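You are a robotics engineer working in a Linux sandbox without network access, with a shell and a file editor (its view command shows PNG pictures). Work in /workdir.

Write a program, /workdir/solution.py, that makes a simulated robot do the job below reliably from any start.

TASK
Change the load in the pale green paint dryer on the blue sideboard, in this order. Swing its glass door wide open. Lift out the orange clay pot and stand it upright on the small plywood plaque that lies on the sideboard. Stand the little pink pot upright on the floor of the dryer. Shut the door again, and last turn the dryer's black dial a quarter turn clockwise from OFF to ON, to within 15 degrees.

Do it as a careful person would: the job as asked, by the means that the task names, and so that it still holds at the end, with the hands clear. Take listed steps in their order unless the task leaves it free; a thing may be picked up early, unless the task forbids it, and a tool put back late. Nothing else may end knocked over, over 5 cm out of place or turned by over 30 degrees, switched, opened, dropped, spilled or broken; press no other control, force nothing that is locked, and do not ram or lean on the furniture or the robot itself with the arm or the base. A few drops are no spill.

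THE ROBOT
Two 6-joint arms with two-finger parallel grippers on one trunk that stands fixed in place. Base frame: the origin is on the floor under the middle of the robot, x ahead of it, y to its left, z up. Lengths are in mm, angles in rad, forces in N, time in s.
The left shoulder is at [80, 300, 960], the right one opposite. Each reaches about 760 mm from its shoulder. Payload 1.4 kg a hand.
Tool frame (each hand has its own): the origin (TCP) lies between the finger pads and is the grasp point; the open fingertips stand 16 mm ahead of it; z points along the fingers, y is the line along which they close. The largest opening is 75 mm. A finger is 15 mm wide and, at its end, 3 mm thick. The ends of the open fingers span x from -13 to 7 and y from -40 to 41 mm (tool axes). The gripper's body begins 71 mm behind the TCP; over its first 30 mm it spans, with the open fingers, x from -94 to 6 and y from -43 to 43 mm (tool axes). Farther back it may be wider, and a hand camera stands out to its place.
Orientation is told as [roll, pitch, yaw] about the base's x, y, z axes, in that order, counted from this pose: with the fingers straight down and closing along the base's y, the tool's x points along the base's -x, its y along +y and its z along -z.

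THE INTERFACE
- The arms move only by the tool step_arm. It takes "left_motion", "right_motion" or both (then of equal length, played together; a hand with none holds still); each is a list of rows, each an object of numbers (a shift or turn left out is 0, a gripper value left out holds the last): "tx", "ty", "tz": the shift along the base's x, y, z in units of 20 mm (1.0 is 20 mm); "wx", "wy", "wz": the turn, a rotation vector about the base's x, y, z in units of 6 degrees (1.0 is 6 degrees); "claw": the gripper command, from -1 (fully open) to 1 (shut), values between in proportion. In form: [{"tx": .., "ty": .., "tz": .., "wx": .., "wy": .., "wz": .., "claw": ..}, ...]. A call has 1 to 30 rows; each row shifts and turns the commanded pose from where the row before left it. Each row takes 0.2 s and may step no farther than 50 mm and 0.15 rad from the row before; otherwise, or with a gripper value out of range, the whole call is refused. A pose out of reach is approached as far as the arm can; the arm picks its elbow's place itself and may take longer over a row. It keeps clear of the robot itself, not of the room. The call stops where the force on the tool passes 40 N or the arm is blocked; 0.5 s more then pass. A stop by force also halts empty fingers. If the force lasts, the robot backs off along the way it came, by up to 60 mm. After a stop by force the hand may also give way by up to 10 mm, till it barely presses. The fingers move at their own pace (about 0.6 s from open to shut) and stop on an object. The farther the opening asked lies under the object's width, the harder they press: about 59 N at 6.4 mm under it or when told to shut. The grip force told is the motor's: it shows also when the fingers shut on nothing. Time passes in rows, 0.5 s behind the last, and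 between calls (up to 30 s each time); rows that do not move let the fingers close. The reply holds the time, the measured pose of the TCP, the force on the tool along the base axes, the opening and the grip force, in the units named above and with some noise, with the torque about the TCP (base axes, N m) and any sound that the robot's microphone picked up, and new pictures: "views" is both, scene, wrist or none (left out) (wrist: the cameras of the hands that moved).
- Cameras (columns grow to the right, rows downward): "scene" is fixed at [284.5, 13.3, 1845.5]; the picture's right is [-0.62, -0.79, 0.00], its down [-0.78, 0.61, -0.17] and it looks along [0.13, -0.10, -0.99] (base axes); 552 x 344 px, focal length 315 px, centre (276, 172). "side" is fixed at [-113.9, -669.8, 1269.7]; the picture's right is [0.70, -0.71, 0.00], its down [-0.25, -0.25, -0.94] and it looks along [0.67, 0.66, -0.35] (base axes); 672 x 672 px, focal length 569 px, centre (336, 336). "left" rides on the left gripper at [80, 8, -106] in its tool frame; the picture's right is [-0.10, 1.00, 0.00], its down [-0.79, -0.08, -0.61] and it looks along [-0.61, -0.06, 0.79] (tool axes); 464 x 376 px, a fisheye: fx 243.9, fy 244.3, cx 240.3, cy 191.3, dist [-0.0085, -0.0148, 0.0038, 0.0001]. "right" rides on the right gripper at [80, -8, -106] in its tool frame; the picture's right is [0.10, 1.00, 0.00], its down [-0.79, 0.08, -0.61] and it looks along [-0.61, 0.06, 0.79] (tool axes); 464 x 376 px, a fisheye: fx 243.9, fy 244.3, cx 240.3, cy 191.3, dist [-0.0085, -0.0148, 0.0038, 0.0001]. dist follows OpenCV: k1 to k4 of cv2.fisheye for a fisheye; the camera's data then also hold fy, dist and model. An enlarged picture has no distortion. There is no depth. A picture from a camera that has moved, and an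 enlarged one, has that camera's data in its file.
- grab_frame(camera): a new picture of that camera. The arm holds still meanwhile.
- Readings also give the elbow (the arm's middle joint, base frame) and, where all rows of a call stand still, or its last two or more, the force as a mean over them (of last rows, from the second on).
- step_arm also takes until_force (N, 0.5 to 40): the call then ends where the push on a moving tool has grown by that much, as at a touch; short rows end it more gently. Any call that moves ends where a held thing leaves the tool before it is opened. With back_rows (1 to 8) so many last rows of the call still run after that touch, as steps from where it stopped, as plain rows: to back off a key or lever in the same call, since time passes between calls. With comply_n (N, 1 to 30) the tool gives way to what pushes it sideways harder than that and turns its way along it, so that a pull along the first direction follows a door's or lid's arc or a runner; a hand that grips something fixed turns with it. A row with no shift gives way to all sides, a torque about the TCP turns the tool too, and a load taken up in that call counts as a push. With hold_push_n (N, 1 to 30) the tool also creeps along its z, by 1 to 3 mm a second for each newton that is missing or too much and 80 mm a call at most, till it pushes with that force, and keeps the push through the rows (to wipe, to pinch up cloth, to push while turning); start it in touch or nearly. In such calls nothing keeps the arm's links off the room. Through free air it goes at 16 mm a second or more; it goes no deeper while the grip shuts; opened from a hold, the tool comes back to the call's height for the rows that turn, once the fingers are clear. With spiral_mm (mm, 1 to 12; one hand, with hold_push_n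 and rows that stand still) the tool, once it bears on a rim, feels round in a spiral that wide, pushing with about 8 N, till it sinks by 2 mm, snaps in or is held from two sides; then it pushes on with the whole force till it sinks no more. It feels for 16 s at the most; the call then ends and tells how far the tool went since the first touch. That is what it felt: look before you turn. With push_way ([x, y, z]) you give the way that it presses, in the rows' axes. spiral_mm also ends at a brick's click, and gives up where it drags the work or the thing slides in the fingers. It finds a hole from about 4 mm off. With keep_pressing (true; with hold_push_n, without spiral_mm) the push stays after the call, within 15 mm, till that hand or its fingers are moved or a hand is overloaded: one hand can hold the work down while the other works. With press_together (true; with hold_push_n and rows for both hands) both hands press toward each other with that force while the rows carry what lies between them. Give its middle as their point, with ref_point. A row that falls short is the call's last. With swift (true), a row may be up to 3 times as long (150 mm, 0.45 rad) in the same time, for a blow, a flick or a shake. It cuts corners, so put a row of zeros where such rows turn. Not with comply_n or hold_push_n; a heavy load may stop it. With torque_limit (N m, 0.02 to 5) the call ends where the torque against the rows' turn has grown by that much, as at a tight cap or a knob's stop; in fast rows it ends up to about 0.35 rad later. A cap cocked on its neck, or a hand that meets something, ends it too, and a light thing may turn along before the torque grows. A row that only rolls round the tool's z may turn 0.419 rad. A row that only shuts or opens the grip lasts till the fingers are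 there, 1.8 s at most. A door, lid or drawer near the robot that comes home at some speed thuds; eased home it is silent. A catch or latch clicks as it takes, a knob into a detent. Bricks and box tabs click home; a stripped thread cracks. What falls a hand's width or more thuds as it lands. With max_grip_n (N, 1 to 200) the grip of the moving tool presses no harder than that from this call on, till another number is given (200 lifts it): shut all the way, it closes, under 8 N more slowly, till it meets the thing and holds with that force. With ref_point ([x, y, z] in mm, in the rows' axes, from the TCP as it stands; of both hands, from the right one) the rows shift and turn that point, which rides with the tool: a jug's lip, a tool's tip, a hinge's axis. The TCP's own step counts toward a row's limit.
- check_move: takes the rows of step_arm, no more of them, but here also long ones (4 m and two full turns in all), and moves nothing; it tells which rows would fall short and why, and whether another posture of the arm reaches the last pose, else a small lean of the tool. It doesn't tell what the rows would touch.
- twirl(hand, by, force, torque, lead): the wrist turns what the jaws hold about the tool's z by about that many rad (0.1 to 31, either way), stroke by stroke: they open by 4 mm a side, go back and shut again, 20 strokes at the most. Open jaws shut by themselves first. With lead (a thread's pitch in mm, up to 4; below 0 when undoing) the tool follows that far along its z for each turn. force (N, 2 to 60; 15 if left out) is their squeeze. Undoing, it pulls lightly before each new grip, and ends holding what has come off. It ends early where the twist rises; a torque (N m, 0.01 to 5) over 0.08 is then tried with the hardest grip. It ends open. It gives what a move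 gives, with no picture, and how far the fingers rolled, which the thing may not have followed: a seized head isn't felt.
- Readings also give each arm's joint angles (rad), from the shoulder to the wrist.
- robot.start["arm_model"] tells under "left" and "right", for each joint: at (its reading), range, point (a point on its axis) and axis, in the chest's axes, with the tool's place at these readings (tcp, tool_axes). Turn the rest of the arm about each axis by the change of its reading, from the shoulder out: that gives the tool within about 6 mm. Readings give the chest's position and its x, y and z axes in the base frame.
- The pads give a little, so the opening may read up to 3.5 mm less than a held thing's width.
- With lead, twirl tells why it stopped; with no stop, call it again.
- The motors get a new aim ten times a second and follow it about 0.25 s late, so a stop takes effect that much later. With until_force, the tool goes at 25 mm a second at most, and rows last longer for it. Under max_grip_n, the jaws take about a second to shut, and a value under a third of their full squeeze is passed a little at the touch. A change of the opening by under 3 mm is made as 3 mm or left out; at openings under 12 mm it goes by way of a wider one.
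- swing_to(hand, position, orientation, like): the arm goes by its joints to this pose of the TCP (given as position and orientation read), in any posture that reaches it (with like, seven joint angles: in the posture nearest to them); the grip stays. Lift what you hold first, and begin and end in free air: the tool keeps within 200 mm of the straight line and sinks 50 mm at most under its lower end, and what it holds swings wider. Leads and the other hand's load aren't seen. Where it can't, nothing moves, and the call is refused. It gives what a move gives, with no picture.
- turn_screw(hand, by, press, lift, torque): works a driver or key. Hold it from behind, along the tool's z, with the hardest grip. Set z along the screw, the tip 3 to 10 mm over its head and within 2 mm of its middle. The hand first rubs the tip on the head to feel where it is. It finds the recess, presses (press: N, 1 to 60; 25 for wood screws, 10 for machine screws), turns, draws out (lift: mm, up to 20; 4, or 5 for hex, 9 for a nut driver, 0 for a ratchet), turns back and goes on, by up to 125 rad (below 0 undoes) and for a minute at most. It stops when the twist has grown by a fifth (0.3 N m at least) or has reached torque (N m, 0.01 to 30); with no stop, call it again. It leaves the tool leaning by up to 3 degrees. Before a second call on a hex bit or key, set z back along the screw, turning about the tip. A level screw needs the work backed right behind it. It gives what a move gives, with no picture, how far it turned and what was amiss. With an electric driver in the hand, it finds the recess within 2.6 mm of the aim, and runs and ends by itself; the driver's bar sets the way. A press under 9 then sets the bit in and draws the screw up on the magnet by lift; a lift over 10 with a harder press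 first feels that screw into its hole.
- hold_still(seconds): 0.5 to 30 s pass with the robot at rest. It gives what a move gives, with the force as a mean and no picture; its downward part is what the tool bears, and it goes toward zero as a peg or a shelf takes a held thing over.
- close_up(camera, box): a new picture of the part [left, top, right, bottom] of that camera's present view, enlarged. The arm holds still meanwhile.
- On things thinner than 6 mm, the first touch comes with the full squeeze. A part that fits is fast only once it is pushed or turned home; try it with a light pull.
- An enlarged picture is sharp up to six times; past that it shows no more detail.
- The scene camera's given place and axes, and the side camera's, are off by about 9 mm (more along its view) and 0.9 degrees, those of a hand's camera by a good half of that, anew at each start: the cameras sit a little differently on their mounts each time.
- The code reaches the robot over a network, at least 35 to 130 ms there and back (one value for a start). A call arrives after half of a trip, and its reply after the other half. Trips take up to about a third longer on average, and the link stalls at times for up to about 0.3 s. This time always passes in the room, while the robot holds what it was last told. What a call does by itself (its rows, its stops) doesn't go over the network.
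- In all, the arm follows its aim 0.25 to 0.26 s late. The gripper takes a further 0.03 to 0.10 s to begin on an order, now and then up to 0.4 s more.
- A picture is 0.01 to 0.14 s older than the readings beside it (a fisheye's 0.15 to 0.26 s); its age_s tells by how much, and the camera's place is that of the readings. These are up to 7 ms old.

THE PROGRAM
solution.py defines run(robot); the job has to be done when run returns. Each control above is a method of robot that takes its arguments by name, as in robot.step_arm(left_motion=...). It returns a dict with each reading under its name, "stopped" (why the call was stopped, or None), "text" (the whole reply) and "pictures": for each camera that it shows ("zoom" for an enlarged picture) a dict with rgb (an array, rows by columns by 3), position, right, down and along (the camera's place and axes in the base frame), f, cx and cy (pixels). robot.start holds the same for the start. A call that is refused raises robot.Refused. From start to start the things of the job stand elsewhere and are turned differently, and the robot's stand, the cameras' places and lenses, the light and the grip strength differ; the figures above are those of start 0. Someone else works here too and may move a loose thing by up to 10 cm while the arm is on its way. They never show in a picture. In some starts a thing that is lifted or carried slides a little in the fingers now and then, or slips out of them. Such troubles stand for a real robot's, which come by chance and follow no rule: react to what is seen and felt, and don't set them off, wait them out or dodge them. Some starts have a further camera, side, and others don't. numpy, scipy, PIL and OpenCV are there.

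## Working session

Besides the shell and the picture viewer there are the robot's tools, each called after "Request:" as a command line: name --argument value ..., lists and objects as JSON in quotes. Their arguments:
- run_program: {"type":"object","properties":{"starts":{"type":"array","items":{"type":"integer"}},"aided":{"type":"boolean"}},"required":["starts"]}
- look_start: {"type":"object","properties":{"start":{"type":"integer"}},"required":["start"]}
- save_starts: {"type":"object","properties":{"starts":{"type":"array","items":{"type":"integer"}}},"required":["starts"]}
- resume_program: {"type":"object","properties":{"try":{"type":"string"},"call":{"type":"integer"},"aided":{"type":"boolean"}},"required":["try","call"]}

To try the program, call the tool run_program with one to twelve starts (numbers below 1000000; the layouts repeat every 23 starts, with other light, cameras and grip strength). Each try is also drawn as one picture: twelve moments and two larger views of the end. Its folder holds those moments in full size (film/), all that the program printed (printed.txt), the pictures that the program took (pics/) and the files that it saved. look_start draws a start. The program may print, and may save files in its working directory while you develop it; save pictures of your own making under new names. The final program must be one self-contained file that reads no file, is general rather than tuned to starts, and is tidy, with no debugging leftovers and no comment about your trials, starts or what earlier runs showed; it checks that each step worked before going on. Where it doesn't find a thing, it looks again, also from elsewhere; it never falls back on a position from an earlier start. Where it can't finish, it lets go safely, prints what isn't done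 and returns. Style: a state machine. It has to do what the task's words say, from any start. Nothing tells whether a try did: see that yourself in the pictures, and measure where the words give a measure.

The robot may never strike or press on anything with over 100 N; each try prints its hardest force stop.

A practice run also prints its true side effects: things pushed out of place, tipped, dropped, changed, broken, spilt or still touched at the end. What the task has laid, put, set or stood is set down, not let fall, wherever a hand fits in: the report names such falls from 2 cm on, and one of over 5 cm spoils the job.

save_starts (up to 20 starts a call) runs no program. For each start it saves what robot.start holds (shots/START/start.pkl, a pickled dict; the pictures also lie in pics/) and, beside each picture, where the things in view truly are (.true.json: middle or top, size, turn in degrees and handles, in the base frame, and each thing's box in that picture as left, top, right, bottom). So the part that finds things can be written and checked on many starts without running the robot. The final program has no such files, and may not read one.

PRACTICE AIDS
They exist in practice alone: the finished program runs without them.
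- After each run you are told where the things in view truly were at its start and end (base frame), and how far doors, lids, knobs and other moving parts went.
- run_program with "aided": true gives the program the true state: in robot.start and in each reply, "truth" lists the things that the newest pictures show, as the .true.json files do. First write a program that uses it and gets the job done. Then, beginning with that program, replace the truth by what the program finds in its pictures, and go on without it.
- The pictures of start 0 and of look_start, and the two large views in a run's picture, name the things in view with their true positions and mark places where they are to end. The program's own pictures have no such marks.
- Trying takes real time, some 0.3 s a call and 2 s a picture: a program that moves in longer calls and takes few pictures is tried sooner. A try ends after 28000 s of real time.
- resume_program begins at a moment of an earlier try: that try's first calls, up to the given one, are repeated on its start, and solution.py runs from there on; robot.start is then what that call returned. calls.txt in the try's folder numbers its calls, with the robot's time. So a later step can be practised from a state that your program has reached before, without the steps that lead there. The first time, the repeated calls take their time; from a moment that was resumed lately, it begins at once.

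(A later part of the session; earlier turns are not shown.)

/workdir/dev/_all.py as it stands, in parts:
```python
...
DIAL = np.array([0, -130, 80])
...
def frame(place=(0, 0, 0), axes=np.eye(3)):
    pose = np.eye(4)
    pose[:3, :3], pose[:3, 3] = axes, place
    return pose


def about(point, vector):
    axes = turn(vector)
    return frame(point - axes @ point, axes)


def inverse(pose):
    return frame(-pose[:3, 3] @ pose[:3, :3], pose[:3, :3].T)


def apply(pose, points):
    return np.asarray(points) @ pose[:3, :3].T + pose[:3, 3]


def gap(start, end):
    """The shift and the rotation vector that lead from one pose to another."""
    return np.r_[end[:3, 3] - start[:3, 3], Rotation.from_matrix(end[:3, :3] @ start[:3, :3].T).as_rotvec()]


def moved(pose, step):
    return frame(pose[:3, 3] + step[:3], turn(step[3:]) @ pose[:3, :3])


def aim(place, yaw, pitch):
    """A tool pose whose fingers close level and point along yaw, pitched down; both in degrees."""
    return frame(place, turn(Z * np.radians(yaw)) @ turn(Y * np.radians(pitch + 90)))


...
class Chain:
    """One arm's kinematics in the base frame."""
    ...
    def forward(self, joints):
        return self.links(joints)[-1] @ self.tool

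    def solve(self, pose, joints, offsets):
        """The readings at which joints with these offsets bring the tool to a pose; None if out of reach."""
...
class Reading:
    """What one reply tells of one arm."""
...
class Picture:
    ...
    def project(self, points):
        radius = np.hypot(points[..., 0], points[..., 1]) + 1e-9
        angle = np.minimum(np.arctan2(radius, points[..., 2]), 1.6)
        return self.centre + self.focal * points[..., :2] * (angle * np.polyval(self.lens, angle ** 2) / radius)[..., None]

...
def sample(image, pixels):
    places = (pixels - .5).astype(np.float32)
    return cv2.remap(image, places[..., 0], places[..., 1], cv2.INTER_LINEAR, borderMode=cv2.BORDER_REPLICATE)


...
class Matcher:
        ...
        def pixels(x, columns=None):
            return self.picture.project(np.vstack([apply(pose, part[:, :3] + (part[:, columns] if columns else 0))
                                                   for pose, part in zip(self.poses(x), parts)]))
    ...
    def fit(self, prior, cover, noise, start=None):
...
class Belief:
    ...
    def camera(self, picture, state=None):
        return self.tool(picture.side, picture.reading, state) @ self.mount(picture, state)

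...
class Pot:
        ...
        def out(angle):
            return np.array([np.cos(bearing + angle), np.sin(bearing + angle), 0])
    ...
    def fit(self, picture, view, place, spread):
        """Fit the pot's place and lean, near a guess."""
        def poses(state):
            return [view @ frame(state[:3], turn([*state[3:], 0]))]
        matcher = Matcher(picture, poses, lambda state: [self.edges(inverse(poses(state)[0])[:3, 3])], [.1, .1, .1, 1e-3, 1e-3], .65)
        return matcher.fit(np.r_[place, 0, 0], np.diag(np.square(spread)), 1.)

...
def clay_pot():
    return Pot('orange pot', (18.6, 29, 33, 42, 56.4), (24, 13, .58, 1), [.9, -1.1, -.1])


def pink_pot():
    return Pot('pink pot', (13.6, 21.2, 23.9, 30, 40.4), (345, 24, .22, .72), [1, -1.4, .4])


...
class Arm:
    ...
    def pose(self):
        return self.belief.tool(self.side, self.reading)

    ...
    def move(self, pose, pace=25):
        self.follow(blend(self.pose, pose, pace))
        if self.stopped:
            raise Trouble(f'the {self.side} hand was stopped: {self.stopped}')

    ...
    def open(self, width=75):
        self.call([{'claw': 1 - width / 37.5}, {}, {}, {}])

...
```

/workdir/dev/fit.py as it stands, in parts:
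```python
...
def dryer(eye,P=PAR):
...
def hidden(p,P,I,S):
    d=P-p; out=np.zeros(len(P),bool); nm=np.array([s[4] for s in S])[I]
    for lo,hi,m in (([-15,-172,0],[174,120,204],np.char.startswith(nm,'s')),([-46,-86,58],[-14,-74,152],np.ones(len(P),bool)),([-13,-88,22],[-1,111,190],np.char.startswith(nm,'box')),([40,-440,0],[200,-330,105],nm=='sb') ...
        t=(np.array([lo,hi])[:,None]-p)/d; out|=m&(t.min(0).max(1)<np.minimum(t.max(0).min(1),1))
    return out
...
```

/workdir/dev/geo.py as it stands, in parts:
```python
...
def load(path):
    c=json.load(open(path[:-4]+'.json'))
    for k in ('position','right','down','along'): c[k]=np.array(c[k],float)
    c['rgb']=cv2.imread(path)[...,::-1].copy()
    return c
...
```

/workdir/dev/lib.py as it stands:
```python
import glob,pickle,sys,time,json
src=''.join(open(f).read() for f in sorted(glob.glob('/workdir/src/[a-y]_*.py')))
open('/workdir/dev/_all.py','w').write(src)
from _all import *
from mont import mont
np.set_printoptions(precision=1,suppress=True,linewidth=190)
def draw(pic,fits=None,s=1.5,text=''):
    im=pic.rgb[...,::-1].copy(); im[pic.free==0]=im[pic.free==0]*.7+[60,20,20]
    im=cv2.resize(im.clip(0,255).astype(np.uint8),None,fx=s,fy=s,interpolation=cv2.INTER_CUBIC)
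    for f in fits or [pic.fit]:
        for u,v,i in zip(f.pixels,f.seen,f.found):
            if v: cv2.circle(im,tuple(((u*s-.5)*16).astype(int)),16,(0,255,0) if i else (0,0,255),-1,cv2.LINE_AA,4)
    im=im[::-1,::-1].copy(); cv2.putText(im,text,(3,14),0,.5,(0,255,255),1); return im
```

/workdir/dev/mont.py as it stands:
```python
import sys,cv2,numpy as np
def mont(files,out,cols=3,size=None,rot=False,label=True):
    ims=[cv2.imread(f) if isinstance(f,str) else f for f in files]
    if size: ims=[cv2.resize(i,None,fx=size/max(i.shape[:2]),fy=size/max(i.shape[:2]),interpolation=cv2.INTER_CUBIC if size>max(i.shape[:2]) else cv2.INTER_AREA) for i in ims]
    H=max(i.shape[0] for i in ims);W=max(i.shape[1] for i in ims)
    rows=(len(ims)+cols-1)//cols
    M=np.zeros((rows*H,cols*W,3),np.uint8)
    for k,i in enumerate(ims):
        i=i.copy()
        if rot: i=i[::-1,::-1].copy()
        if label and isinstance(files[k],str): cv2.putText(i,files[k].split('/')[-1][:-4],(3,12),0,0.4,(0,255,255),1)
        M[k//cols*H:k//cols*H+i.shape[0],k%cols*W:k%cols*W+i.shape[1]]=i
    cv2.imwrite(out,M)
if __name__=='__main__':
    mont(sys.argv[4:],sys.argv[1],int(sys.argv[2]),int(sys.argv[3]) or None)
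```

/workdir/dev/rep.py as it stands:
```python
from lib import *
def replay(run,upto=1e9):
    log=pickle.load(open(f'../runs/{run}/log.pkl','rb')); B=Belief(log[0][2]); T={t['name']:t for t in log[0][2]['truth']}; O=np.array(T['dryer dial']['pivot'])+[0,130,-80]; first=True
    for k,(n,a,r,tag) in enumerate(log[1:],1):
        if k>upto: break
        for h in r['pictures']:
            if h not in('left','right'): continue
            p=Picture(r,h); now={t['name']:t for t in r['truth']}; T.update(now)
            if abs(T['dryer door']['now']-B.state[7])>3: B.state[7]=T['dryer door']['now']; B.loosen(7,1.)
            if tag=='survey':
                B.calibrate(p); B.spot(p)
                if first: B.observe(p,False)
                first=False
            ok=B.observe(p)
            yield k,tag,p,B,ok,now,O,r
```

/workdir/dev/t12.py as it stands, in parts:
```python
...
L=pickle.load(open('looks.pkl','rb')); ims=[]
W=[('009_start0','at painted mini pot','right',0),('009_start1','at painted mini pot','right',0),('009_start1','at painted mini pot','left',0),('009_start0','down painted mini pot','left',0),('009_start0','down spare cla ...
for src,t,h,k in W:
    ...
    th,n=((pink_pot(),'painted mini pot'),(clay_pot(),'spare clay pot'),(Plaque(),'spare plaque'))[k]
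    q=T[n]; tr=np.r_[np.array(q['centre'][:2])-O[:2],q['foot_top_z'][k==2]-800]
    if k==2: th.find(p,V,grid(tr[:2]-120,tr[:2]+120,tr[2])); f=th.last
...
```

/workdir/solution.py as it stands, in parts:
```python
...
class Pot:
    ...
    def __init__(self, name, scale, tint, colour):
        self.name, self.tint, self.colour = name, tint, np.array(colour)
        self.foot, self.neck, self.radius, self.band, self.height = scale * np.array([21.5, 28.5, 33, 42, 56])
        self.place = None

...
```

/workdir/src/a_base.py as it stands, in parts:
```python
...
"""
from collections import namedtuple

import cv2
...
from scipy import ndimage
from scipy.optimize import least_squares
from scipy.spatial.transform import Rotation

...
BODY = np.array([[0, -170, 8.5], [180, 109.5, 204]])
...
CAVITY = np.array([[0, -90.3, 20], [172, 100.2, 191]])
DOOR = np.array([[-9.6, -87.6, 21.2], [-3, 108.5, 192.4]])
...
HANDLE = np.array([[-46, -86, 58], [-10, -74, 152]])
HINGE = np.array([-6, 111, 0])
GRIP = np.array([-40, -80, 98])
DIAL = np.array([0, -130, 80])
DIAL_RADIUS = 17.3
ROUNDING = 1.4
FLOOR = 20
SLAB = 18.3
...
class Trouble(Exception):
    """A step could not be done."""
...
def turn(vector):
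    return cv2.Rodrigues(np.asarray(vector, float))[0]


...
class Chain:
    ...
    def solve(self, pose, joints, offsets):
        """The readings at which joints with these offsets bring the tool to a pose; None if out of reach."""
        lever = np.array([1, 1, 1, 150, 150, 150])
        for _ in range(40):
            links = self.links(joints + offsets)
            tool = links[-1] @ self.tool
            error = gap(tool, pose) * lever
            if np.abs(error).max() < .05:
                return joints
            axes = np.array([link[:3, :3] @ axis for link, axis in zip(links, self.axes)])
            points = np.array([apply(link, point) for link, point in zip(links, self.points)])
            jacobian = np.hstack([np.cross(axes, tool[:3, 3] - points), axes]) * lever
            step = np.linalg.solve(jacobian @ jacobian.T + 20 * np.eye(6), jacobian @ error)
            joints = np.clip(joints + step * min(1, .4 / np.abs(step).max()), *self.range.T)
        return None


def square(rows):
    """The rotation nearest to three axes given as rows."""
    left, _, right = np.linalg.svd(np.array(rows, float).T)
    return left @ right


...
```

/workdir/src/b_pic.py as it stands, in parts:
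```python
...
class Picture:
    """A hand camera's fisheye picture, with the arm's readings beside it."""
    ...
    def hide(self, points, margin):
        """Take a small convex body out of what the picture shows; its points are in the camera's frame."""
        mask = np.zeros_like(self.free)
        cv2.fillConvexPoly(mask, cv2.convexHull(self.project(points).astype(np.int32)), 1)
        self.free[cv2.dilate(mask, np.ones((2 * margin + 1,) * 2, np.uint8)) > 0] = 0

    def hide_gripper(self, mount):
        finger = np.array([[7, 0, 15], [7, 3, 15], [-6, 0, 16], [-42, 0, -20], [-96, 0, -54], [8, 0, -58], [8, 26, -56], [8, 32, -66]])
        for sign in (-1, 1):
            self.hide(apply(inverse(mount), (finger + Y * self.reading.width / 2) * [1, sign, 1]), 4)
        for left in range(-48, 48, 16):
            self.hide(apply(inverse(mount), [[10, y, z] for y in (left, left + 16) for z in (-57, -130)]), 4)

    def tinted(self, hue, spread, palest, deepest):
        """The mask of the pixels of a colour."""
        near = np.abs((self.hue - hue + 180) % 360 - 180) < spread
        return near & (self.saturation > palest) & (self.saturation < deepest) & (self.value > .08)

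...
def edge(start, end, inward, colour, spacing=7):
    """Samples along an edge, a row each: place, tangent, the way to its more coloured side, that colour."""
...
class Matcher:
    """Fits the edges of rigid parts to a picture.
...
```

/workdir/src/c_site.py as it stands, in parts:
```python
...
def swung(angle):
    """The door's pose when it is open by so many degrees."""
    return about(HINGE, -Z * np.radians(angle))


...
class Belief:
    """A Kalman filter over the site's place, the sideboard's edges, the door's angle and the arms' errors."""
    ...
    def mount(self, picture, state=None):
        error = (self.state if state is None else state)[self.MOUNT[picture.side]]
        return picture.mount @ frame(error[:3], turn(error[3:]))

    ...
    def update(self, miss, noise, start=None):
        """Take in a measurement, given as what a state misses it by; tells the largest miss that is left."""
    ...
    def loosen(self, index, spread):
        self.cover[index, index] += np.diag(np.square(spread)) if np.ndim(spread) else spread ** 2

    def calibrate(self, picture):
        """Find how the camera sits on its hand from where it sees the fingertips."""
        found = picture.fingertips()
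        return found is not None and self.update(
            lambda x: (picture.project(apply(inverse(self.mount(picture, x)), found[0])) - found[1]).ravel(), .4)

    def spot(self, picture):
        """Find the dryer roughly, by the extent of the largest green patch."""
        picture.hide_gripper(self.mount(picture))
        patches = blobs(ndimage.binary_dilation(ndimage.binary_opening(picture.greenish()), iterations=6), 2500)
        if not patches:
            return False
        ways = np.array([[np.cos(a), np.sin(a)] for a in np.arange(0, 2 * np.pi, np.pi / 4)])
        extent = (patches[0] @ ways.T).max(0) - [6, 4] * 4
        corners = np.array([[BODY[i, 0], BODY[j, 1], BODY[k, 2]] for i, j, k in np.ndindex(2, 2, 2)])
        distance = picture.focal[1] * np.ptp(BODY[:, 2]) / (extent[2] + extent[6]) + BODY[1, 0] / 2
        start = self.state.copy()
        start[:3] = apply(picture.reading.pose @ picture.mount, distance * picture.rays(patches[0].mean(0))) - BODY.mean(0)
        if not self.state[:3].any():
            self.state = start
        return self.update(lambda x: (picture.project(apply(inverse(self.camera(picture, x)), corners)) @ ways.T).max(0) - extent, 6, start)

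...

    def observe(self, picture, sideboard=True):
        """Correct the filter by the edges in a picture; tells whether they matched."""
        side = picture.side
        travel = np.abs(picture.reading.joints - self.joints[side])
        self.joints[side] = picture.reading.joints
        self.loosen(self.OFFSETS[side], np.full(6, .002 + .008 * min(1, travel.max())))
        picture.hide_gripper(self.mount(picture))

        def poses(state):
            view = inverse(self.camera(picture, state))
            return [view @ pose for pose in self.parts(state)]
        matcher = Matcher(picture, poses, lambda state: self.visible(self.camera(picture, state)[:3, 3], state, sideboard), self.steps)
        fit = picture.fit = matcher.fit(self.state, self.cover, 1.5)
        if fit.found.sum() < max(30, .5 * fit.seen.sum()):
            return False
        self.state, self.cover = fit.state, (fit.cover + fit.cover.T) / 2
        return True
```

```bash
cd /workdir/dev; cat > t13.py <<'E'
from lib import *
for run in ('009_start0','009_start1','008_start0'):
    log=pickle.load(open(f'../runs/{run}/log.pkl','rb')); S=log[0][2]
    for side in('left','right'):
        ch=Chain(S,side); r0=Reading(S,side); cmd=r0.pose; q=r0.joints; rows=[]
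        for n,a,r,tag in log[1:]:
            m=a.get(side+'_motion')
            if not m: continue
            prev=cmd; mv=False; qs=[]
            for row in m:
                st=np.array([row.get(k,0) for k in('tx','ty','tz','wx','wy','wz')],float)
                if np.abs(st).max()>0: prev=cmd; cmd=moved(cmd,np.r_[st[:3]*20,np.radians(st[3:]*6)]); mv=True
            R=Reading(r,side)
            if r['stopped'] or any('out of reach' in k for k in r): break
            if not mv: continue
            qc=ch.solve(cmd,R.joints,np.zeros(6)); qr=ch.solve(R.pose,R.joints,np.zeros(6))
            if qc is None or qr is None: continue
            rows.append(np.r_[qc-qr,qr-q,gap(R.pose,cmd)[:3],R.pose[:3,3]]); q=qr
        D=np.array(rows); print(run,side,len(D))
        for j in range(6):
            e,d=D[:,j]*1e3,D[:,6+j]*1e3
            f=lambda m:f'{e[m].mean():6.1f}±{e[m].std():4.1f}({m.sum():2d})' if m.any() else '      -'
            print('  j',j,'big+',f(d>30),'small+',f((d>2)&(d<=30)),'still',f(np.abs(d)<=2),'small-',f((d<-2)&(d>=-30)),'big-',f(d<-30))
E
python t13.py
```

```text
009_start0 left 72
  j 0 big+    0.8± 2.3(14) small+   -0.6± 2.9( 3) still   -2.0± 2.6(29) small-   -4.4± 1.4(15) big-   -5.5± 4.7(11)
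  j 1 big+    9.7± 3.5(19) small+   10.4± 3.7(13) still   -1.2± 8.7(18) small-  -24.6± 2.1( 7) big-  -12.6± 7.7(15)
  j 2 big+    6.4± 6.4(13) small+    6.9± 7.1(11) still   -0.4± 3.1(14) small-   -5.6± 5.3(17) big-   -9.1± 5.7(17)
  j 3 big+    7.6±10.1(15) small+    2.2± 6.0(17) still   -2.9± 8.6(11) small-   -9.1± 5.0(14) big-   -2.1±11.9(15)
  j 4 big+    1.7± 4.5(12) small+   -0.6± 3.1(12) still   -2.6± 3.0(19) small-   -3.3± 3.2(18) big-   -2.9± 6.7(11)
  j 5 big+    5.3± 4.0( 9) small+    4.8± 4.9(14) still   -0.3± 4.2(19) small-   -4.1± 4.6(21) big-   -3.2± 6.9( 9)
009_start0 right 62
  j 0 big+    4.4± 2.6( 7) small+    4.3± 1.8(12) still    0.9± 2.5(28) small-    1.0± 2.4( 6) big-   -2.0± 2.6( 9)
  j 1 big+   11.9± 2.8(16) small+   11.9± 4.0(14) still   -1.3± 7.7(18) small-  -15.4± 7.8( 5) big-  -12.6± 6.1( 9)
  j 2 big+    4.6± 6.3(10) small+   -0.5± 4.0( 8) still   -6.7± 8.1(15) small-   -8.8± 4.9(15) big-   -9.9± 3.6(14)
  j 3 big+    4.9± 5.8( 9) small+    5.6± 8.3(17) still   -1.0±10.1( 8) small-   -8.3±10.2(12) big-  -11.2± 6.3(16)
  j 4 big+    8.4± 3.0( 4) small+    4.3± 4.7(17) still    0.7± 4.1(17) small-    0.9± 3.2(17) big-   -2.5± 4.8( 7)
  j 5 big+   15.3±18.2( 9) small+    5.9± 4.8(11) still    2.9± 4.0(26) small-   -1.5± 2.3(13) big-   -2.1± 2.5( 3)
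009_start1 left 74
  j 0 big+    1.5± 5.2(12) small+   -4.8±10.6( 9) still   -3.4± 2.8(26) small-   -5.7± 3.3(16) big-   -6.8± 5.4(11)
  j 1 big+   10.8± 5.2(19) small+   10.3± 3.0(12) still   -4.6±10.6(23) small-  -18.5± 2.6( 6) big-  -10.5± 9.9(14)
  j 2 big+    1.2±10.4(13) small+    4.4± 4.3( 9) still   -4.1± 5.8(24) small-   -6.9± 5.4(12) big-  -11.0± 7.9(16)
  j 3 big+    5.2±10.4(15) small+    4.6± 8.2(17) still   -1.0± 7.8(10) small-   -7.4±10.8(14) big-   -5.2±11.4(18)
  j 4 big+    4.1± 7.5(13) small+   -0.3± 3.9(15) still   -2.9± 4.3(17) small-   -4.3± 3.9(20) big-   -3.8±12.4( 9)
  j 5 big+    2.2± 3.1(10) small+    0.7± 4.0(14) still   -1.3± 3.1(26) small-   -3.0± 2.7(15) big-   -0.0± 9.2( 9)
009_start1 right 3
  j 0 big+    1.4± 5.5( 2) small+       - still       - small-       - big-   -8.3± 0.0( 1)
  j 1 big+   13.2± 0.2( 2) small+       - still       - small-       - big-    3.8± 0.0( 1)
  j 2 big+   13.0± 0.0( 1) small+       - still       - small-       - big-  -13.6± 3.7( 2)
  j 3 big+   17.0± 0.0( 1) small+    4.9± 0.0( 1) still       - small-       - big-  -20.2± 0.0( 1)
  j 4 big+    3.5± 2.2( 2) small+       - still       - small-       - big-   -9.4± 0.0( 1)
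  j 5 big+    4.3± 5.4( 2) small+       - still       - small-       - big-   -6.9± 0.0( 1)
008_start0 left 21
  j 0 big+   -1.3± 1.9( 4) small+   -2.1± 2.1( 4) still       - small-   -5.6± 1.0( 6) big-   -6.1± 4.2( 7)
  j 1 big+   12.3± 3.2( 8) small+   11.0± 2.5( 3) still       - small-       - big-   -9.0± 4.3(10)
  j 2 big+    7.3± 6.1( 9) small+       - still       - small-  -11.4± 3.9( 2) big-  -12.7± 5.2(10)
  j 3 big+    8.6± 4.7( 8) small+   10.6± 6.1( 3) still       - small-       - big-    5.8± 9.9(10)
  j 4 big+    0.8± 0.7( 3) small+   -2.6± 0.1( 2) still       - small-   -1.8± 6.6( 8) big-    4.2± 9.9( 8)
  j 5 big+    6.6± 2.7( 3) small+   -1.1± 0.0( 1) still   -0.5± 0.0( 1) small-   -2.6± 4.2( 8) big-    2.4± 5.5( 8)
008_start0 right 3
  j 0 big+    1.8± 0.8( 2) small+       - still       - small-       - big-   -4.1± 0.0( 1)
  j 1 big+   18.6± 1.9( 2) small+       - still       - small-       - big-    0.3± 0.0( 1)
  j 2 big+   13.1± 0.0( 1) small+       - still       - small-       - big-  -21.9± 0.5( 2)
  j 3 big+       - small+   16.0± 0.0( 1) still       - small-       - big-  -11.3± 8.4( 2)
  j 4 big+    4.1± 0.1( 2) small+       - still       - small-       - big-   -5.7± 0.0( 1)
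  j 5 big+    3.7± 0.0( 1) small+    2.0± 0.0( 1) still       - small-       - big-   -4.0± 0.0( 1)
```

```bash
cd /workdir/dev; cat > t14.py <<'E'
from rep import *
ims=[]
for k,tag,p,B,ok,T,O,r in replay('009_start0'):
    if tag in('dial1','dial2','dial3','turn90','shut2','near'):
        V=inverse(B.camera(p)); row=[]
        for x in (-12,-18,-24):
            ys,zs=np.meshgrid(np.arange(30,-30,-.25),np.arange(30,-30,-.25))
            P=DIAL+np.stack([np.full_like(ys,x),ys,zs],-1)
            im=sample(p.rgb,p.project(apply(V,P)))[...,::-1]; im=(255*(im/255)**.6).astype(np.uint8).copy()
            cv2.line(im,(120,0),(120,12),(0,255,0),1);cv2.line(im,(0,120),(12,120),(0,255,0),1); cv2.circle(im,(120,120),2,(0,0,255),-1)
            cv2.putText(im,f'{tag} {x}',(3,234),0,.5,(0,255,255),1); ims.append(im)
        print(tag,B.camera(p)[:3,3])
mont(ims,'a.png',6)
S=pickle.load(open('../shots/0/start.pkl','rb'))
ch=Chain(S,'right'); print(ch.range.round(2).tolist())
for O in([590,0],[590,100],[640,0],[640,100]):
  for yaw,pitch in((0,20),(-8,20),(0,10),(-8,10)):
    G=aim(DIAL-[25,0,-3],yaw,pitch); q=Reading(S,'right').joints; out=[]
    for a,b in((0,60),(0,0),(45,0),(92,0),(92,25),(60,35),(0,50)):
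        P=frame([O[0]-b,O[1],800])@about(DIAL,X*np.radians(a))@G; q2=ch.solve(P,q,np.zeros(6))
        if q2 is not None: q=q2
        out.append('  None   ' if q2 is None else f'{q[3]:4.2f}/{q[4]:4.2f}')
    print(O,yaw,pitch,*out)
E
python t14.py
```

```text
near [-268.8   19.9  122.6]
shut2 [-208.2  -23.3   52.7]
dial1 [-223.9 -139.9   46.1]
dial2 [-187.6 -136.8   43. ]
dial3 [-161.7 -137.5   43.1]
turn90 [-162.1  -91.8   72.1]
[[-2.55, 2.99], [-1.51, 2.03], [0.45, 3.02], [-1.51, 1.51], [0.06, 3.08], [-2.03, 2.03]]
[590, 0] 0 20 -0.73/2.05 -0.64/1.98 -0.98/1.58   None      None    -1.25/1.51 -0.72/2.04
[590, 0] -8 20 -0.65/2.22 -0.57/2.15 -0.79/1.70 -1.34/1.40 -1.42/1.41 -1.02/1.60 -0.64/2.20
[590, 0] 0 10 -1.12/2.09 -1.01/2.02 -1.22/1.77   None      None    -1.43/1.74 -1.10/2.08
[590, 0] -8 10 -1.05/2.28 -0.95/2.20 -1.01/1.90 -1.34/1.65 -1.42/1.67 -1.18/1.83 -1.04/2.27
[590, 100] 0 20 -0.54/2.25 -0.47/2.17 -0.88/1.81 -1.46/1.66   None    -1.15/1.77 -0.53/2.23
[590, 100] -8 20 -0.41/2.40 -0.36/2.32 -0.67/1.92 -1.25/1.65 -1.32/1.67 -0.91/1.84 -0.41/2.38
[590, 100] 0 10 -0.94/2.31 -0.84/2.22 -1.10/2.00 -1.45/1.91   None    -1.30/2.00 -0.92/2.29
[590, 100] -8 10 -0.83/2.48 -0.76/2.39 -0.87/2.11 -1.22/1.89 -1.28/1.92 -1.03/2.08 -0.82/2.46
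[640, 0] 0 20 -0.66/1.99 -0.55/1.94 -0.86/1.55 -1.40/1.39 -1.48/1.40 -1.12/1.48 -0.64/1.98
[640, 0] -8 20 -0.59/2.16 -0.49/2.10 -0.68/1.67 -1.19/1.38 -1.26/1.39 -0.91/1.57 -0.57/2.15
[640, 0] 0 10 -1.03/2.03 -0.90/1.97 -1.10/1.73 -1.42/1.63 -1.50/1.64 -1.29/1.70 -1.01/2.02
[640, 0] -8 10 -0.97/2.21 -0.85/2.15 -0.90/1.86 -1.20/1.62 -1.27/1.63 -1.06/1.79 -0.95/2.20
[640, 100] 0 20 -0.49/2.18 -0.38/2.11 -0.77/1.76 -1.30/1.61 -1.38/1.63 -1.03/1.71 -0.47/2.17
[640, 100] -8 20 -0.37/2.33 -0.28/2.27 -0.57/1.87 -1.10/1.60 -1.18/1.62 -0.81/1.79 -0.36/2.32
[640, 100] 0 10 -0.86/2.23 -0.74/2.16 -0.98/1.94 -1.30/1.85 -1.38/1.88 -1.17/1.93 -0.84/2.22
[640, 100] -8 10 -0.77/2.40 -0.66/2.33 -0.76/2.06 -1.08/1.84 -1.15/1.86 -0.93/2.01 -0.76/2.39
```

View /workdir/dev/a.png

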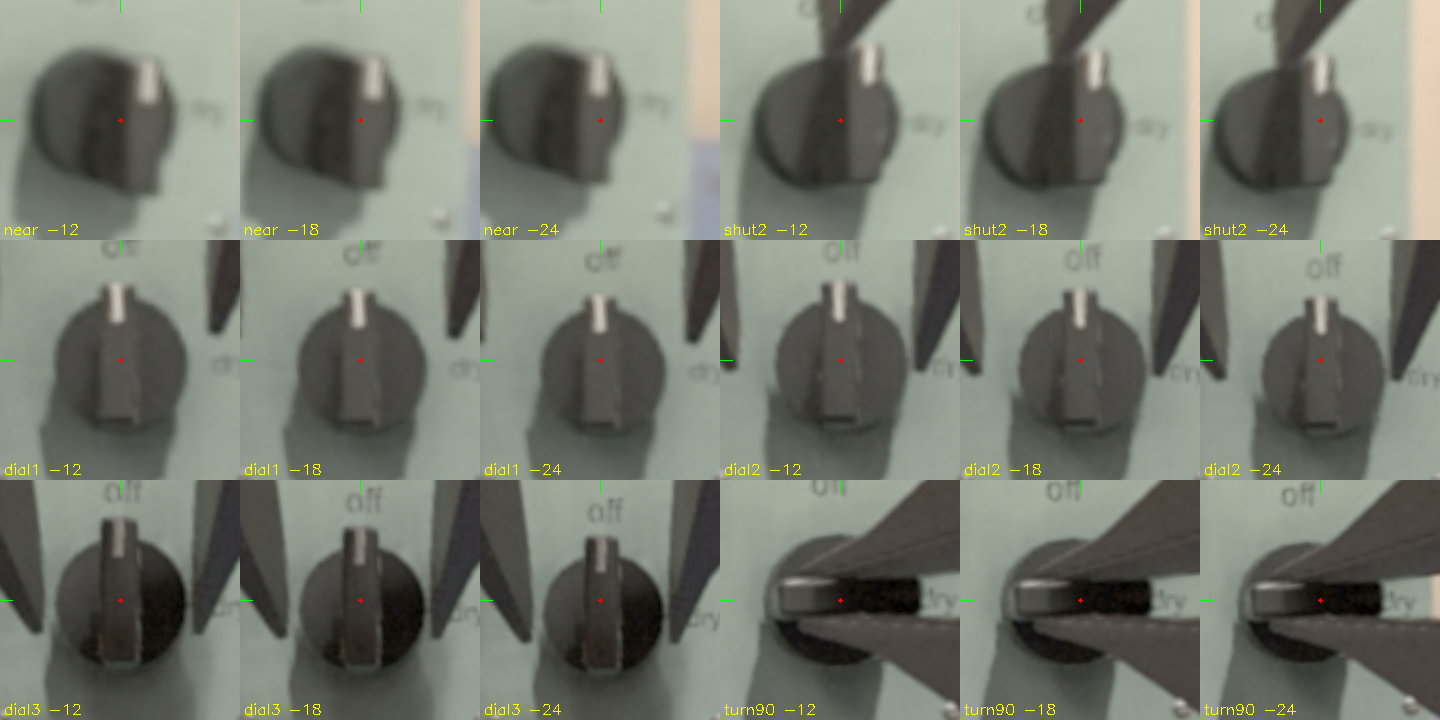

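```bash
cd /workdir/dev; cat > t15.py <<'E'
from rep import *
for run in('009_start0','009_start1'):
    last={}; ims=[]
    for k,tag,p,B,ok,T,O,r in replay(run):
        tool=B.tool(p.side,p.reading)
        if k<8: print(np.round(gap(B.chains[p.side].forward(p.reading.joints),p.reading.pose)*[1,1,1,1e3,1e3,1e3],2))
        for n,pot in(('spare clay pot',clay_pot()),('painted mini pot',pink_pot())):
            if n not in T: continue
            q=T[n]; tr=np.r_[np.array(q['centre'][:2])-O[:2],q['foot_top_z'][0]-800]
            held=abs(p.reading.width-2*pot.radius+3)<3 and np.linalg.norm(tool[:3,3]-tr)<50
            if n in last and not held and np.linalg.norm(tr-last[n][0])>3 and not last[n][2]: print(run,k,tag,n,'moved',last[n][0],tr,'hand was',last[n][1],'now',tool[:3,3])
            last[n]=tr,tool[:3,3],held
            if held:
                f=pot.fit(p,inverse(B.camera(p)),tr+[2,1,-2],[4,2,5,.05,.1]); print('  ',k,tag,q['tilt'],'err',f.state[:3]-tr,np.degrees(f.state[3:]),f.found.sum(),f.seen.sum(),len(f.seen),'in hand',apply(inverse(tool),tr))
                c=f.pixels.mean(0); im=draw(p,[f],2,tag); H,W=im.shape[:2]; x,y=int(W-c[0]*2),int(H-c[1]*2); ims.append(im[max(0,y-140):y+140,max(0,x-170):x+170])
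    if run=='009_start0': mont(ims,'a.png',4)
E
python t15.py
```

```text
[ 0.4  0.1  0.6 -0.6 -1.9  1.1]
[-0.   0.   0.4  0.2 -0.2  0.2]
[-0.3 -0.6 -0.2 -0.1  1.2 -2.2]
   38 held spare clay pot 1 err [ 0.9 -1.3  0.3] [-0.1 -0.3] 33 37 58 in hand [22.1  0.5 17.8]
   45 above spare clay pot 1 err [-0.7 -0.1  0.4] [-0.2 -0.8] 26 28 58 in hand [19.1  0.7 12.4]
   52 down spare clay pot 1 err [-0.6 -0.7 -0.1] [ 0.2 -1.3] 27 28 58 in hand [19.   1.1 12.2]
009_start0 68 at spare clay pot spare clay pot moved [-48. -16.   0.] [-45. -17.   0.] hand was [-98.4 -42.7  52.2] now [-52.  -25.8  37.4]
   73 held spare clay pot 1 err [-1.3  0.2  1.3] [0.1 0.4] 43 44 58 in hand [20.3  0.1 34.1]
   75 high 3 err [-3.  -0.7  3.3] [-0.8  2.1] 48 48 58 in hand [20.3  0.1 36.2]
   78 over 1 err [-0.2  0.2  0.1] [ 0.8 -0.5] 21 45 58 in hand [19.6 -0.  33.4]
009_start0 78 over painted mini pot moved [ -32. -244.    0.] [ -21. -264.    0.] hand was [-60.7 -32.2  70.2] now [ -71.1 -416.2  101. ]
   85 above spare clay pot 1 err [ 0.4 -0.3  0.2] [-0.1 -1.3] 29 46 58 in hand [20.2  0.2 32.2]
   89 down spare clay pot 2 err [-1.5 -0.2  2.4] [-0.3 -2.2] 27 44 58 in hand [21.5  0.1 32. ]
   115 held painted mini pot 0 err [ 2.3  0.  -0.4] [-0.6 -1.2] 33 35 50 in hand [14.5  0.6 19.6]
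   124 above painted mini pot 2 err [1.8 1.2 0.7] [-0.2 -2.4] 34 34 50 in hand [14.3 -0.5 19. ]
   127 down painted mini pot 3 err [2.8 0.7 1.2] [ 0.2 -2. ] 30 34 50 in hand [14.8 -0.1 19.2]
   148 held painted mini pot 1 err [ 0.9 -1.1  0.5] [-0.1  0.4] 34 34 50 in hand [17.2  0.5 15.8]
   157 above painted mini pot 0 err [ 0.2 -0.3 -0.4] [-0.1  1.7] 32 34 50 in hand [16.9 -0.4 15. ]
   161 down painted mini pot 1 err [ 1.  -0.8 -0.3] [ 0.8 -0.6] 20 34 50 in hand [17.6  0.6 14.5]
[-0.2 -0.2 -0.3  0.4  1.3 -1.8]
[-0.4 -0.  -0.5  0.4  1.1 -0.3]
[ 0.   0.1  0.7 -2.2 -1.5  2. ]
   43 held spare clay pot 1 err [ 1.3 -0.8  0.1] [-0.4  0.6] 39 40 58 in hand [24.2 -0.2 16.3]
   47 above spare clay pot 1 err [ 0.1 -1.  -0.1] [-0.4  0.8] 34 39 58 in hand [24.6 -0.2 16.7]
   50 down spare clay pot 1 err [ 0.5 -0.6  0.8] [-0.3  2.2] 40 40 58 in hand [25.5 -0.5 17.1]
009_start1 58 pre spare clay pot spare clay pot moved [-52. -14.   0.] [-62.  48.   0.] hand was [-157.8 -131.1  130.7] now [-130.1  -52.3   74.5]
   121 held painted mini pot 0 err [ 1.6  1.2 -0.4] [ 0.4 -1.1] 27 36 50 in hand [15.1  0.1 20.4]
   126 above painted mini pot 2 err [3.  1.3 0.1] [0.4 0.5] 35 36 50 in hand [15.9  0.1 21.2]
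   133 down painted mini pot 0 err [ 2.3  1.  -0.2] [-0.6 -0.6] 30 35 50 in hand [15.6 -0.  20. ]
009_start1 136 put painted mini pot spare clay pot moved [-62.  48.   0.] [-64.  62.   0.] hand was [-52.5 -17.4  24.7] now [-118.8  -35.2   16.1]
009_start1 155 at painted mini pot spare clay pot moved [-63.  63.   0.] [-42.  74.   0.] hand was [-101.     0.7   31.2] now [-51.9  -8.7  21.3]
   163 held painted mini pot 0 err [ 2.4 -0.2  1. ] [-0.6 -0. ] 35 35 50 in hand [15.6 -1.1 16.3]
   168 above painted mini pot 0 err [ 1.1 -1.1 -0.5] [0.  0.8] 31 35 50 in hand [14.4 -0.1 15.8]
   175 down painted mini pot 1 err [ 3.1 -1.3 -0.1] [0.6 1.7] 23 35 50 in hand [15.1 -0.1 15.6]
009_start1 178 put painted mini pot spare clay pot moved [-42.  74.   0.] [-94.  84.   0.] hand was [42.2 11.3 40.9] now [-24.9  25.7  37.3]
009_start1 184 back spare clay pot moved [-94.  84.   0.] [-99.  85.   0.] hand was [-24.9  25.7  37.3] now [-217.2  237.2   98.6]
009_start1 190 shut spare clay pot moved [-99.  85.   0.] [ 16. -50.  -2.] hand was [-217.2  237.2   98.6] now [-54.  -87.  101.3]
009_start1 190 shut painted mini pot moved [48. 10. 20.] [78. -1. 20.] hand was [-217.2  237.2   98.6] now [-54.  -87.  101.3]
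009_start1 193 shut2 spare clay pot moved [ 16. -50.  -2.] [ 11. -47.   0.] hand was [-54.  -87.  101.3] now [-96.8 -56.3  94. ]
```

View /workdir/dev/a.png

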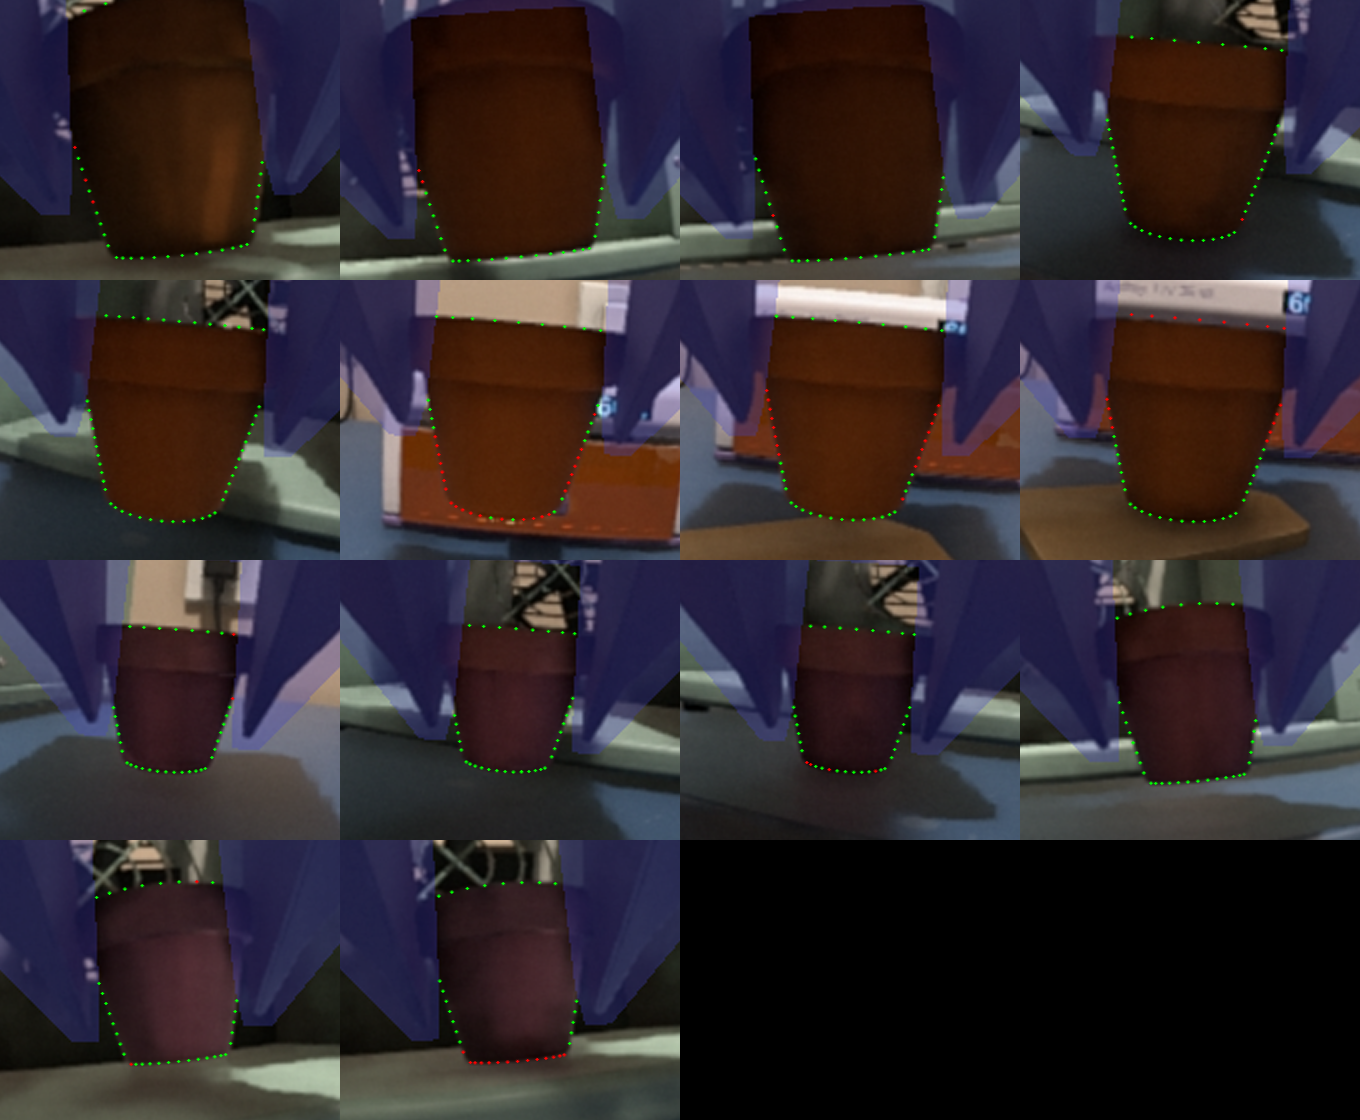

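```bash
cd /workdir; cp -r src dev/src_v1
python - <<'E'
import re
def sub(f,a,b):
    s=open(f).read(); assert s.count(a)==1,(f,a,s.count(a)); open(f,'w').write(s.replace(a,b))
sub('src/a_base.py','from collections import namedtuple\n','import copy\nfrom collections import namedtuple\nfrom itertools import product\n')
sub('src/a_base.py','from scipy.optimize import least_squares\n','')
sub('src/a_base.py','''            joints = np.clip(joints + step * min(1, .4 / np.abs(step).max()), *self.range.T)
''','''            before, joints = joints, np.clip(joints + step * min(1, .4 / np.abs(step).max()), *self.range.T)
            if np.abs(joints - before).max() < 1e-5 * np.abs(error).max():
                break
''')
sub('src/a_base.py','DIAL_RADIUS = 17.3\n','DIAL_RADIUS = 17.3\nKNOB = np.array([[-24, -148, 62], [0, -112, 98]])\n')
sub('src/b_pic.py','''    def hide_gripper(self, mount):''','''    def without(self, bodies, view, margin):
        """A copy of the picture in which some bodies are hidden."""
        picture = copy.copy(self)
        picture.free = self.free.copy()
        for points in (apply(view, body) for body in bodies):
            if points[:, 2].min() > 0:
                picture.hide(points, margin)
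        return picture

    def hide_gripper(self, mount):''')
sub('src/c_site.py','''    def observe(self, picture, sideboard=True):''','''    def observe(self, picture, bodies=(), sideboard=True):''')
sub('src/c_site.py','''        picture.hide_gripper(self.mount(picture))

        def poses(state):''','''        self.loosen(self.SITE, np.array([.3, .3, .05, .001]))
        picture.hide_gripper(self.mount(picture))
        picture = picture.without(bodies, inverse(self.camera(picture)), 5)

        def poses(state):''')
sub('src/c_site.py','fit = picture.fit = matcher.fit(self.state, self.cover, 1.5)','fit = matcher.fit(self.state, self.cover, 1.5)')
s=open('src/c_site.py').read()
s=s.rstrip('\n')+'''

    def acquire(self, picture):
        """Find the dryer in a hand's first picture; tells whether that worked."""
        before = self.state, self.cover.copy()
        first = not self.state[:3].any()
        if self.spot(picture) and (not first or self.observe(picture, sideboard=False)) and self.observe(picture):
            return True
        self.state, self.cover = before
        return False

    @property
    def door(self):
        return self.state[self.ANGLE]

    def expect_door(self, angle, spread):
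        self.state[self.ANGLE] = angle
        self.cover[self.ANGLE] = self.cover[:, self.ANGLE] = 0
        self.loosen(self.ANGLE, spread)

    def dial(self, picture):
        """How many degrees clockwise the dial's white mark stands from OFF, or None."""
        angles = np.arange(-60, 151)
        ways = np.c_[np.zeros(len(angles)), -np.sin(np.radians(angles)), np.cos(np.radians(angles))]
        points = DIAL + X * KNOB[0, 0] + ways[:, None] * np.arange(8, 13.1, .5)[:, None]
        pixels = picture.project(apply(inverse(self.camera(picture)), points))
        shine = ndimage.gaussian_filter1d(sample(picture.rgb.mean(2), pixels).mean(1), 3)
        mark = shine[30:-30] / (np.maximum(shine[:-60], shine[60:]) + 3)
        return angles[30 + mark.argmax()] if mark.max() > 1.4 else None


'''
open('src/c_site.py','w').write(s)
E
cat > src/d_things.py <<'E'
# ---------------------------------------------------------------- the loose things

def scan(picture, view, thing, places, yaws):
    """The places and yaws at which a thing's colour best fills its shape and stays out of its surroundings."""
    tint = picture.tinted(*thing.tint).astype(np.float32) * picture.free
    inside, outside = thing.probes()
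    poses = np.array([view @ frame(place, turn(Z * yaw)) for place, yaw in zip(places, yaws)])
    pixels = picture.project(np.vstack([inside, outside]) @ poses[:, :3, :3].transpose(0, 2, 1) + poses[:, None, :3, 3])
    hits, seen = sample(tint, pixels), sample(picture.free, pixels)
    k = len(inside)
    score = hits[:, :k].sum(1) / (.8 * seen[:, :k].sum(1) + .2 * k) - hits[:, k:].sum(1) / (seen[:, k:].sum(1) + 1)
    best = []
    while score.max() > .3 and len(best) < 3:
        best.append((places[score.argmax()], yaws[score.argmax()]))
        score[np.linalg.norm(places - best[-1][0], axis=1) < 50] = 0
    return best


def tinted_places(picture, view, thing, places, height):
    columns, rows = picture.project(apply(view, places + Z * height)).T
    mask = ndimage.binary_dilation(picture.tinted(*thing.tint) & (picture.free > 0), iterations=2)
    return places[ndimage.map_coordinates(mask, [rows, columns], order=0)]


def convincing(fit, share):
    return fit.seen.mean() > .35 and fit.found.sum() > share * fit.seen.sum()


def best_place(fits, share):
    fits = [fit for fit in fits if convincing(fit, share)]
    return max(fits, key=lambda fit: fit.found.sum()).state[:3] if fits else None


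class Pot:
    """A flower pot: a cone under a straight rim band. Its frame stands in the middle of its foot."""

    def __init__(self, name, sizes, tint, colour):
        self.name, self.tint, self.colour = name, tint, np.array(colour)
        self.foot, self.neck, self.radius, self.band, self.height = sizes
        self.place = None

    def hull(self):
        ring = np.array([[np.cos(a), np.sin(a), 0] for a in np.arange(0, 2 * np.pi, np.pi / 8)])
        return np.vstack([ring * self.foot, ring * (self.foot + self.neck) / 2 + Z * self.band / 2,
                          ring * self.radius + Z * self.band, ring * self.radius + Z * self.height])

    def grip(self, pitch):
        """The pot's pose in the frame of a tool that takes it at this pitch."""
        dip = 16 * np.sin(np.radians(pitch)) + 7 * np.cos(np.radians(pitch))
        return inverse(aim(Z * (dip + self.height / 4), 0, pitch))

    def probes(self):
        """Points that show inside and outside the pot when it is seen along x."""
        levels = [(self.foot, .1), ((self.foot + self.neck) / 2, .4), (self.radius, .87)]
        inside = [[0, k * (radius - 3), z * self.height] for radius, z in levels for k in (-1, -.5, 0, .5, 1)]
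        outside = [[0, k * (radius + 6), z * self.height] for radius, z in levels for k in (-1, 1)]
        return (np.array(inside + [[3 - self.foot, 0, 2], [0, 0, self.height - 3]]),
                np.array(outside + [[-self.foot - 4, 0, -4], [self.radius, 0, self.height + 12]]))

    def edges(self, eye):
        """The samples of the silhouette, for an eye in the pot's frame."""
        bearing, distance = np.arctan2(eye[1], eye[0]), max(np.hypot(*eye[:2]), 2 * self.radius)

        def out(angle):
            return np.array([np.cos(bearing + angle), np.sin(bearing + angle), 0])
        rows = []
        for sign in (-1, 1):
            way = out(sign * np.arccos(min(.95, (self.foot + (self.neck - self.foot) * eye[2] / self.band) / distance)))
            top = max(4, .9 * self.band - self.radius * .45 * max(0, eye[2] - self.band) / distance)
            rows.append(edge(way * self.foot, way * np.interp(top, [0, self.band], [self.foot, self.neck]) + Z * top, -way, self.colour, 3))
            way = out(sign * np.arccos(self.radius / distance))
            rows.append(edge(way * self.radius + Z * self.band, way * self.radius + Z * self.height, -way, self.colour, 3))
        for angle in np.linspace(-1.05, 1.05, 13):
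            for radius, z, far, inward in ((self.foot, 0, eye[2] < 0, Z), (self.radius, self.height, eye[2] > self.height, -Z)):
                way = out(angle + np.pi * far)
                rows.append(np.r_[way * radius + Z * z, np.cross(Z, way), inward, self.colour])
        return np.vstack(rows)

    def fit(self, picture, view, spread):
        """Fit the pot's shift and lean from the frame in which it is expected."""
        def poses(state):
            return [view @ frame(state[:3], turn([*state[3:], 0]))]
        matcher = Matcher(picture, poses, lambda state: [self.edges(inverse(poses(state)[0])[:3, 3])], [.1, .1, .1, 1e-3, 1e-3], .65)
        return matcher.fit(np.zeros(5), np.diag(np.square(spread)), 1.)

    def find(self, picture, view, places):
        """Where the pot stands upright on or near one of the places, or None."""
        places = tinted_places(picture, view, self, places, self.height / 2)
        if not len(places):
            return None
        rays, fits = places - inverse(view)[:3, 3], []
        for place, _ in scan(picture, view, self, places, np.arctan2(rays[:, 1], rays[:, 0])):
            fits.append(self.fit(picture, view @ frame(place), [8, 8, 1.5, .01, .01]))
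            fits[-1].state[:3] += place
        return best_place(fits, .62)

    def in_hand(self, picture, mount, held):
        """The pot's pose in the tool's frame, found near the one it had; None where it doesn't show there."""
        fit = self.fit(picture, inverse(mount) @ held, [4, 1.5, 5, .03, .08])
        return held @ frame(fit.state[:3], turn([*fit.state[3:], 0])) if convincing(fit, .7) else None


class Plaque:
    """The plywood plaque: a board with one pointed end. Its frame lies in the middle of its top."""
    name, tint, colour, radius, height = 'plaque', (46, 20, .14, .62), np.array([.7, .3, -.8]), 48, 6
    CORNERS = np.array([[-43, -30, 0], [37, -30, 0], [49, 0, 0], [37, 30, 0], [-43, 30, 0]], float)

    def __init__(self):
        self.place = None

    def probes(self):
        rim = np.vstack([np.linspace(a, b, 3, endpoint=False) for a, b in zip(self.CORNERS, np.roll(self.CORNERS, -1, 0))])
        return np.vstack([rim * .85, rim[::3] * .4]), rim * 1.35 - Z * 4

    def edges(self, eye):
        rows = []
        for start, end in zip(self.CORNERS, np.roll(self.CORNERS, -1, 0)):
            inward = np.cross(Z, end - start) / np.linalg.norm(end - start)
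            drop = Z * self.height * ((eye - start) @ inward < 0)
            rows.append(edge(start - drop, end - drop, inward, self.colour, 5))
        return np.vstack(rows)

    def find(self, picture, view, places):
        """Where the middle of the plaque's top is, on or near one of the places, or None."""
        rays = inverse(view)[:3, 3] - places
        places = tinted_places(picture, view, self, places[rays[:, 2] > .2 * np.linalg.norm(rays, axis=1)], 0)
        if not len(places):
            return None
        places = places[np.linspace(0, len(places) - 1, min(len(places), 800)).astype(int)]
        yaws = np.arange(0, 2 * np.pi, np.pi / 12)

        def poses(state):
            return [view @ frame(state[:3], turn(Z * state[3]))]
        matcher = Matcher(picture, poses, lambda state: [self.edges(inverse(poses(state)[0])[:3, 3])], [.1, .1, .1, 1e-3], .3)
        guesses = scan(picture, view, self, np.repeat(places, len(yaws), 0), np.tile(yaws, len(places)))
        return best_place([matcher.fit(np.r_[place, yaw + flip], np.diag(np.square([8, 8, 1, .2])), 1.)
                           for place, yaw in guesses for flip in (0, np.pi)], .6)


def clay_pot():
    return Pot('orange pot', (18.6, 29, 33, 42, 56.4), (24, 13, .58, 1), [.9, -1.1, -.1])


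def pink_pot():
    return Pot('pink pot', (13.6, 21.2, 23.9, 30, 40.4), (345, 24, .22, .72), [1, -1.4, .4])


E
cat > src/e_arm.py <<'E'
# ---------------------------------------------------------------- the arms

def blend(start, end, pace):
    """The poses of a straight way, at most pace mm and a matching turn apart."""
    step = gap(start, end)
    count = int(max(np.linalg.norm(step[:3]) / pace, np.linalg.norm(step[3:]) / min(.1, pace / 200))) + 1
    return [moved(start, step * (k + 1) / count) for k in range(count)]


def through(corners, pace):
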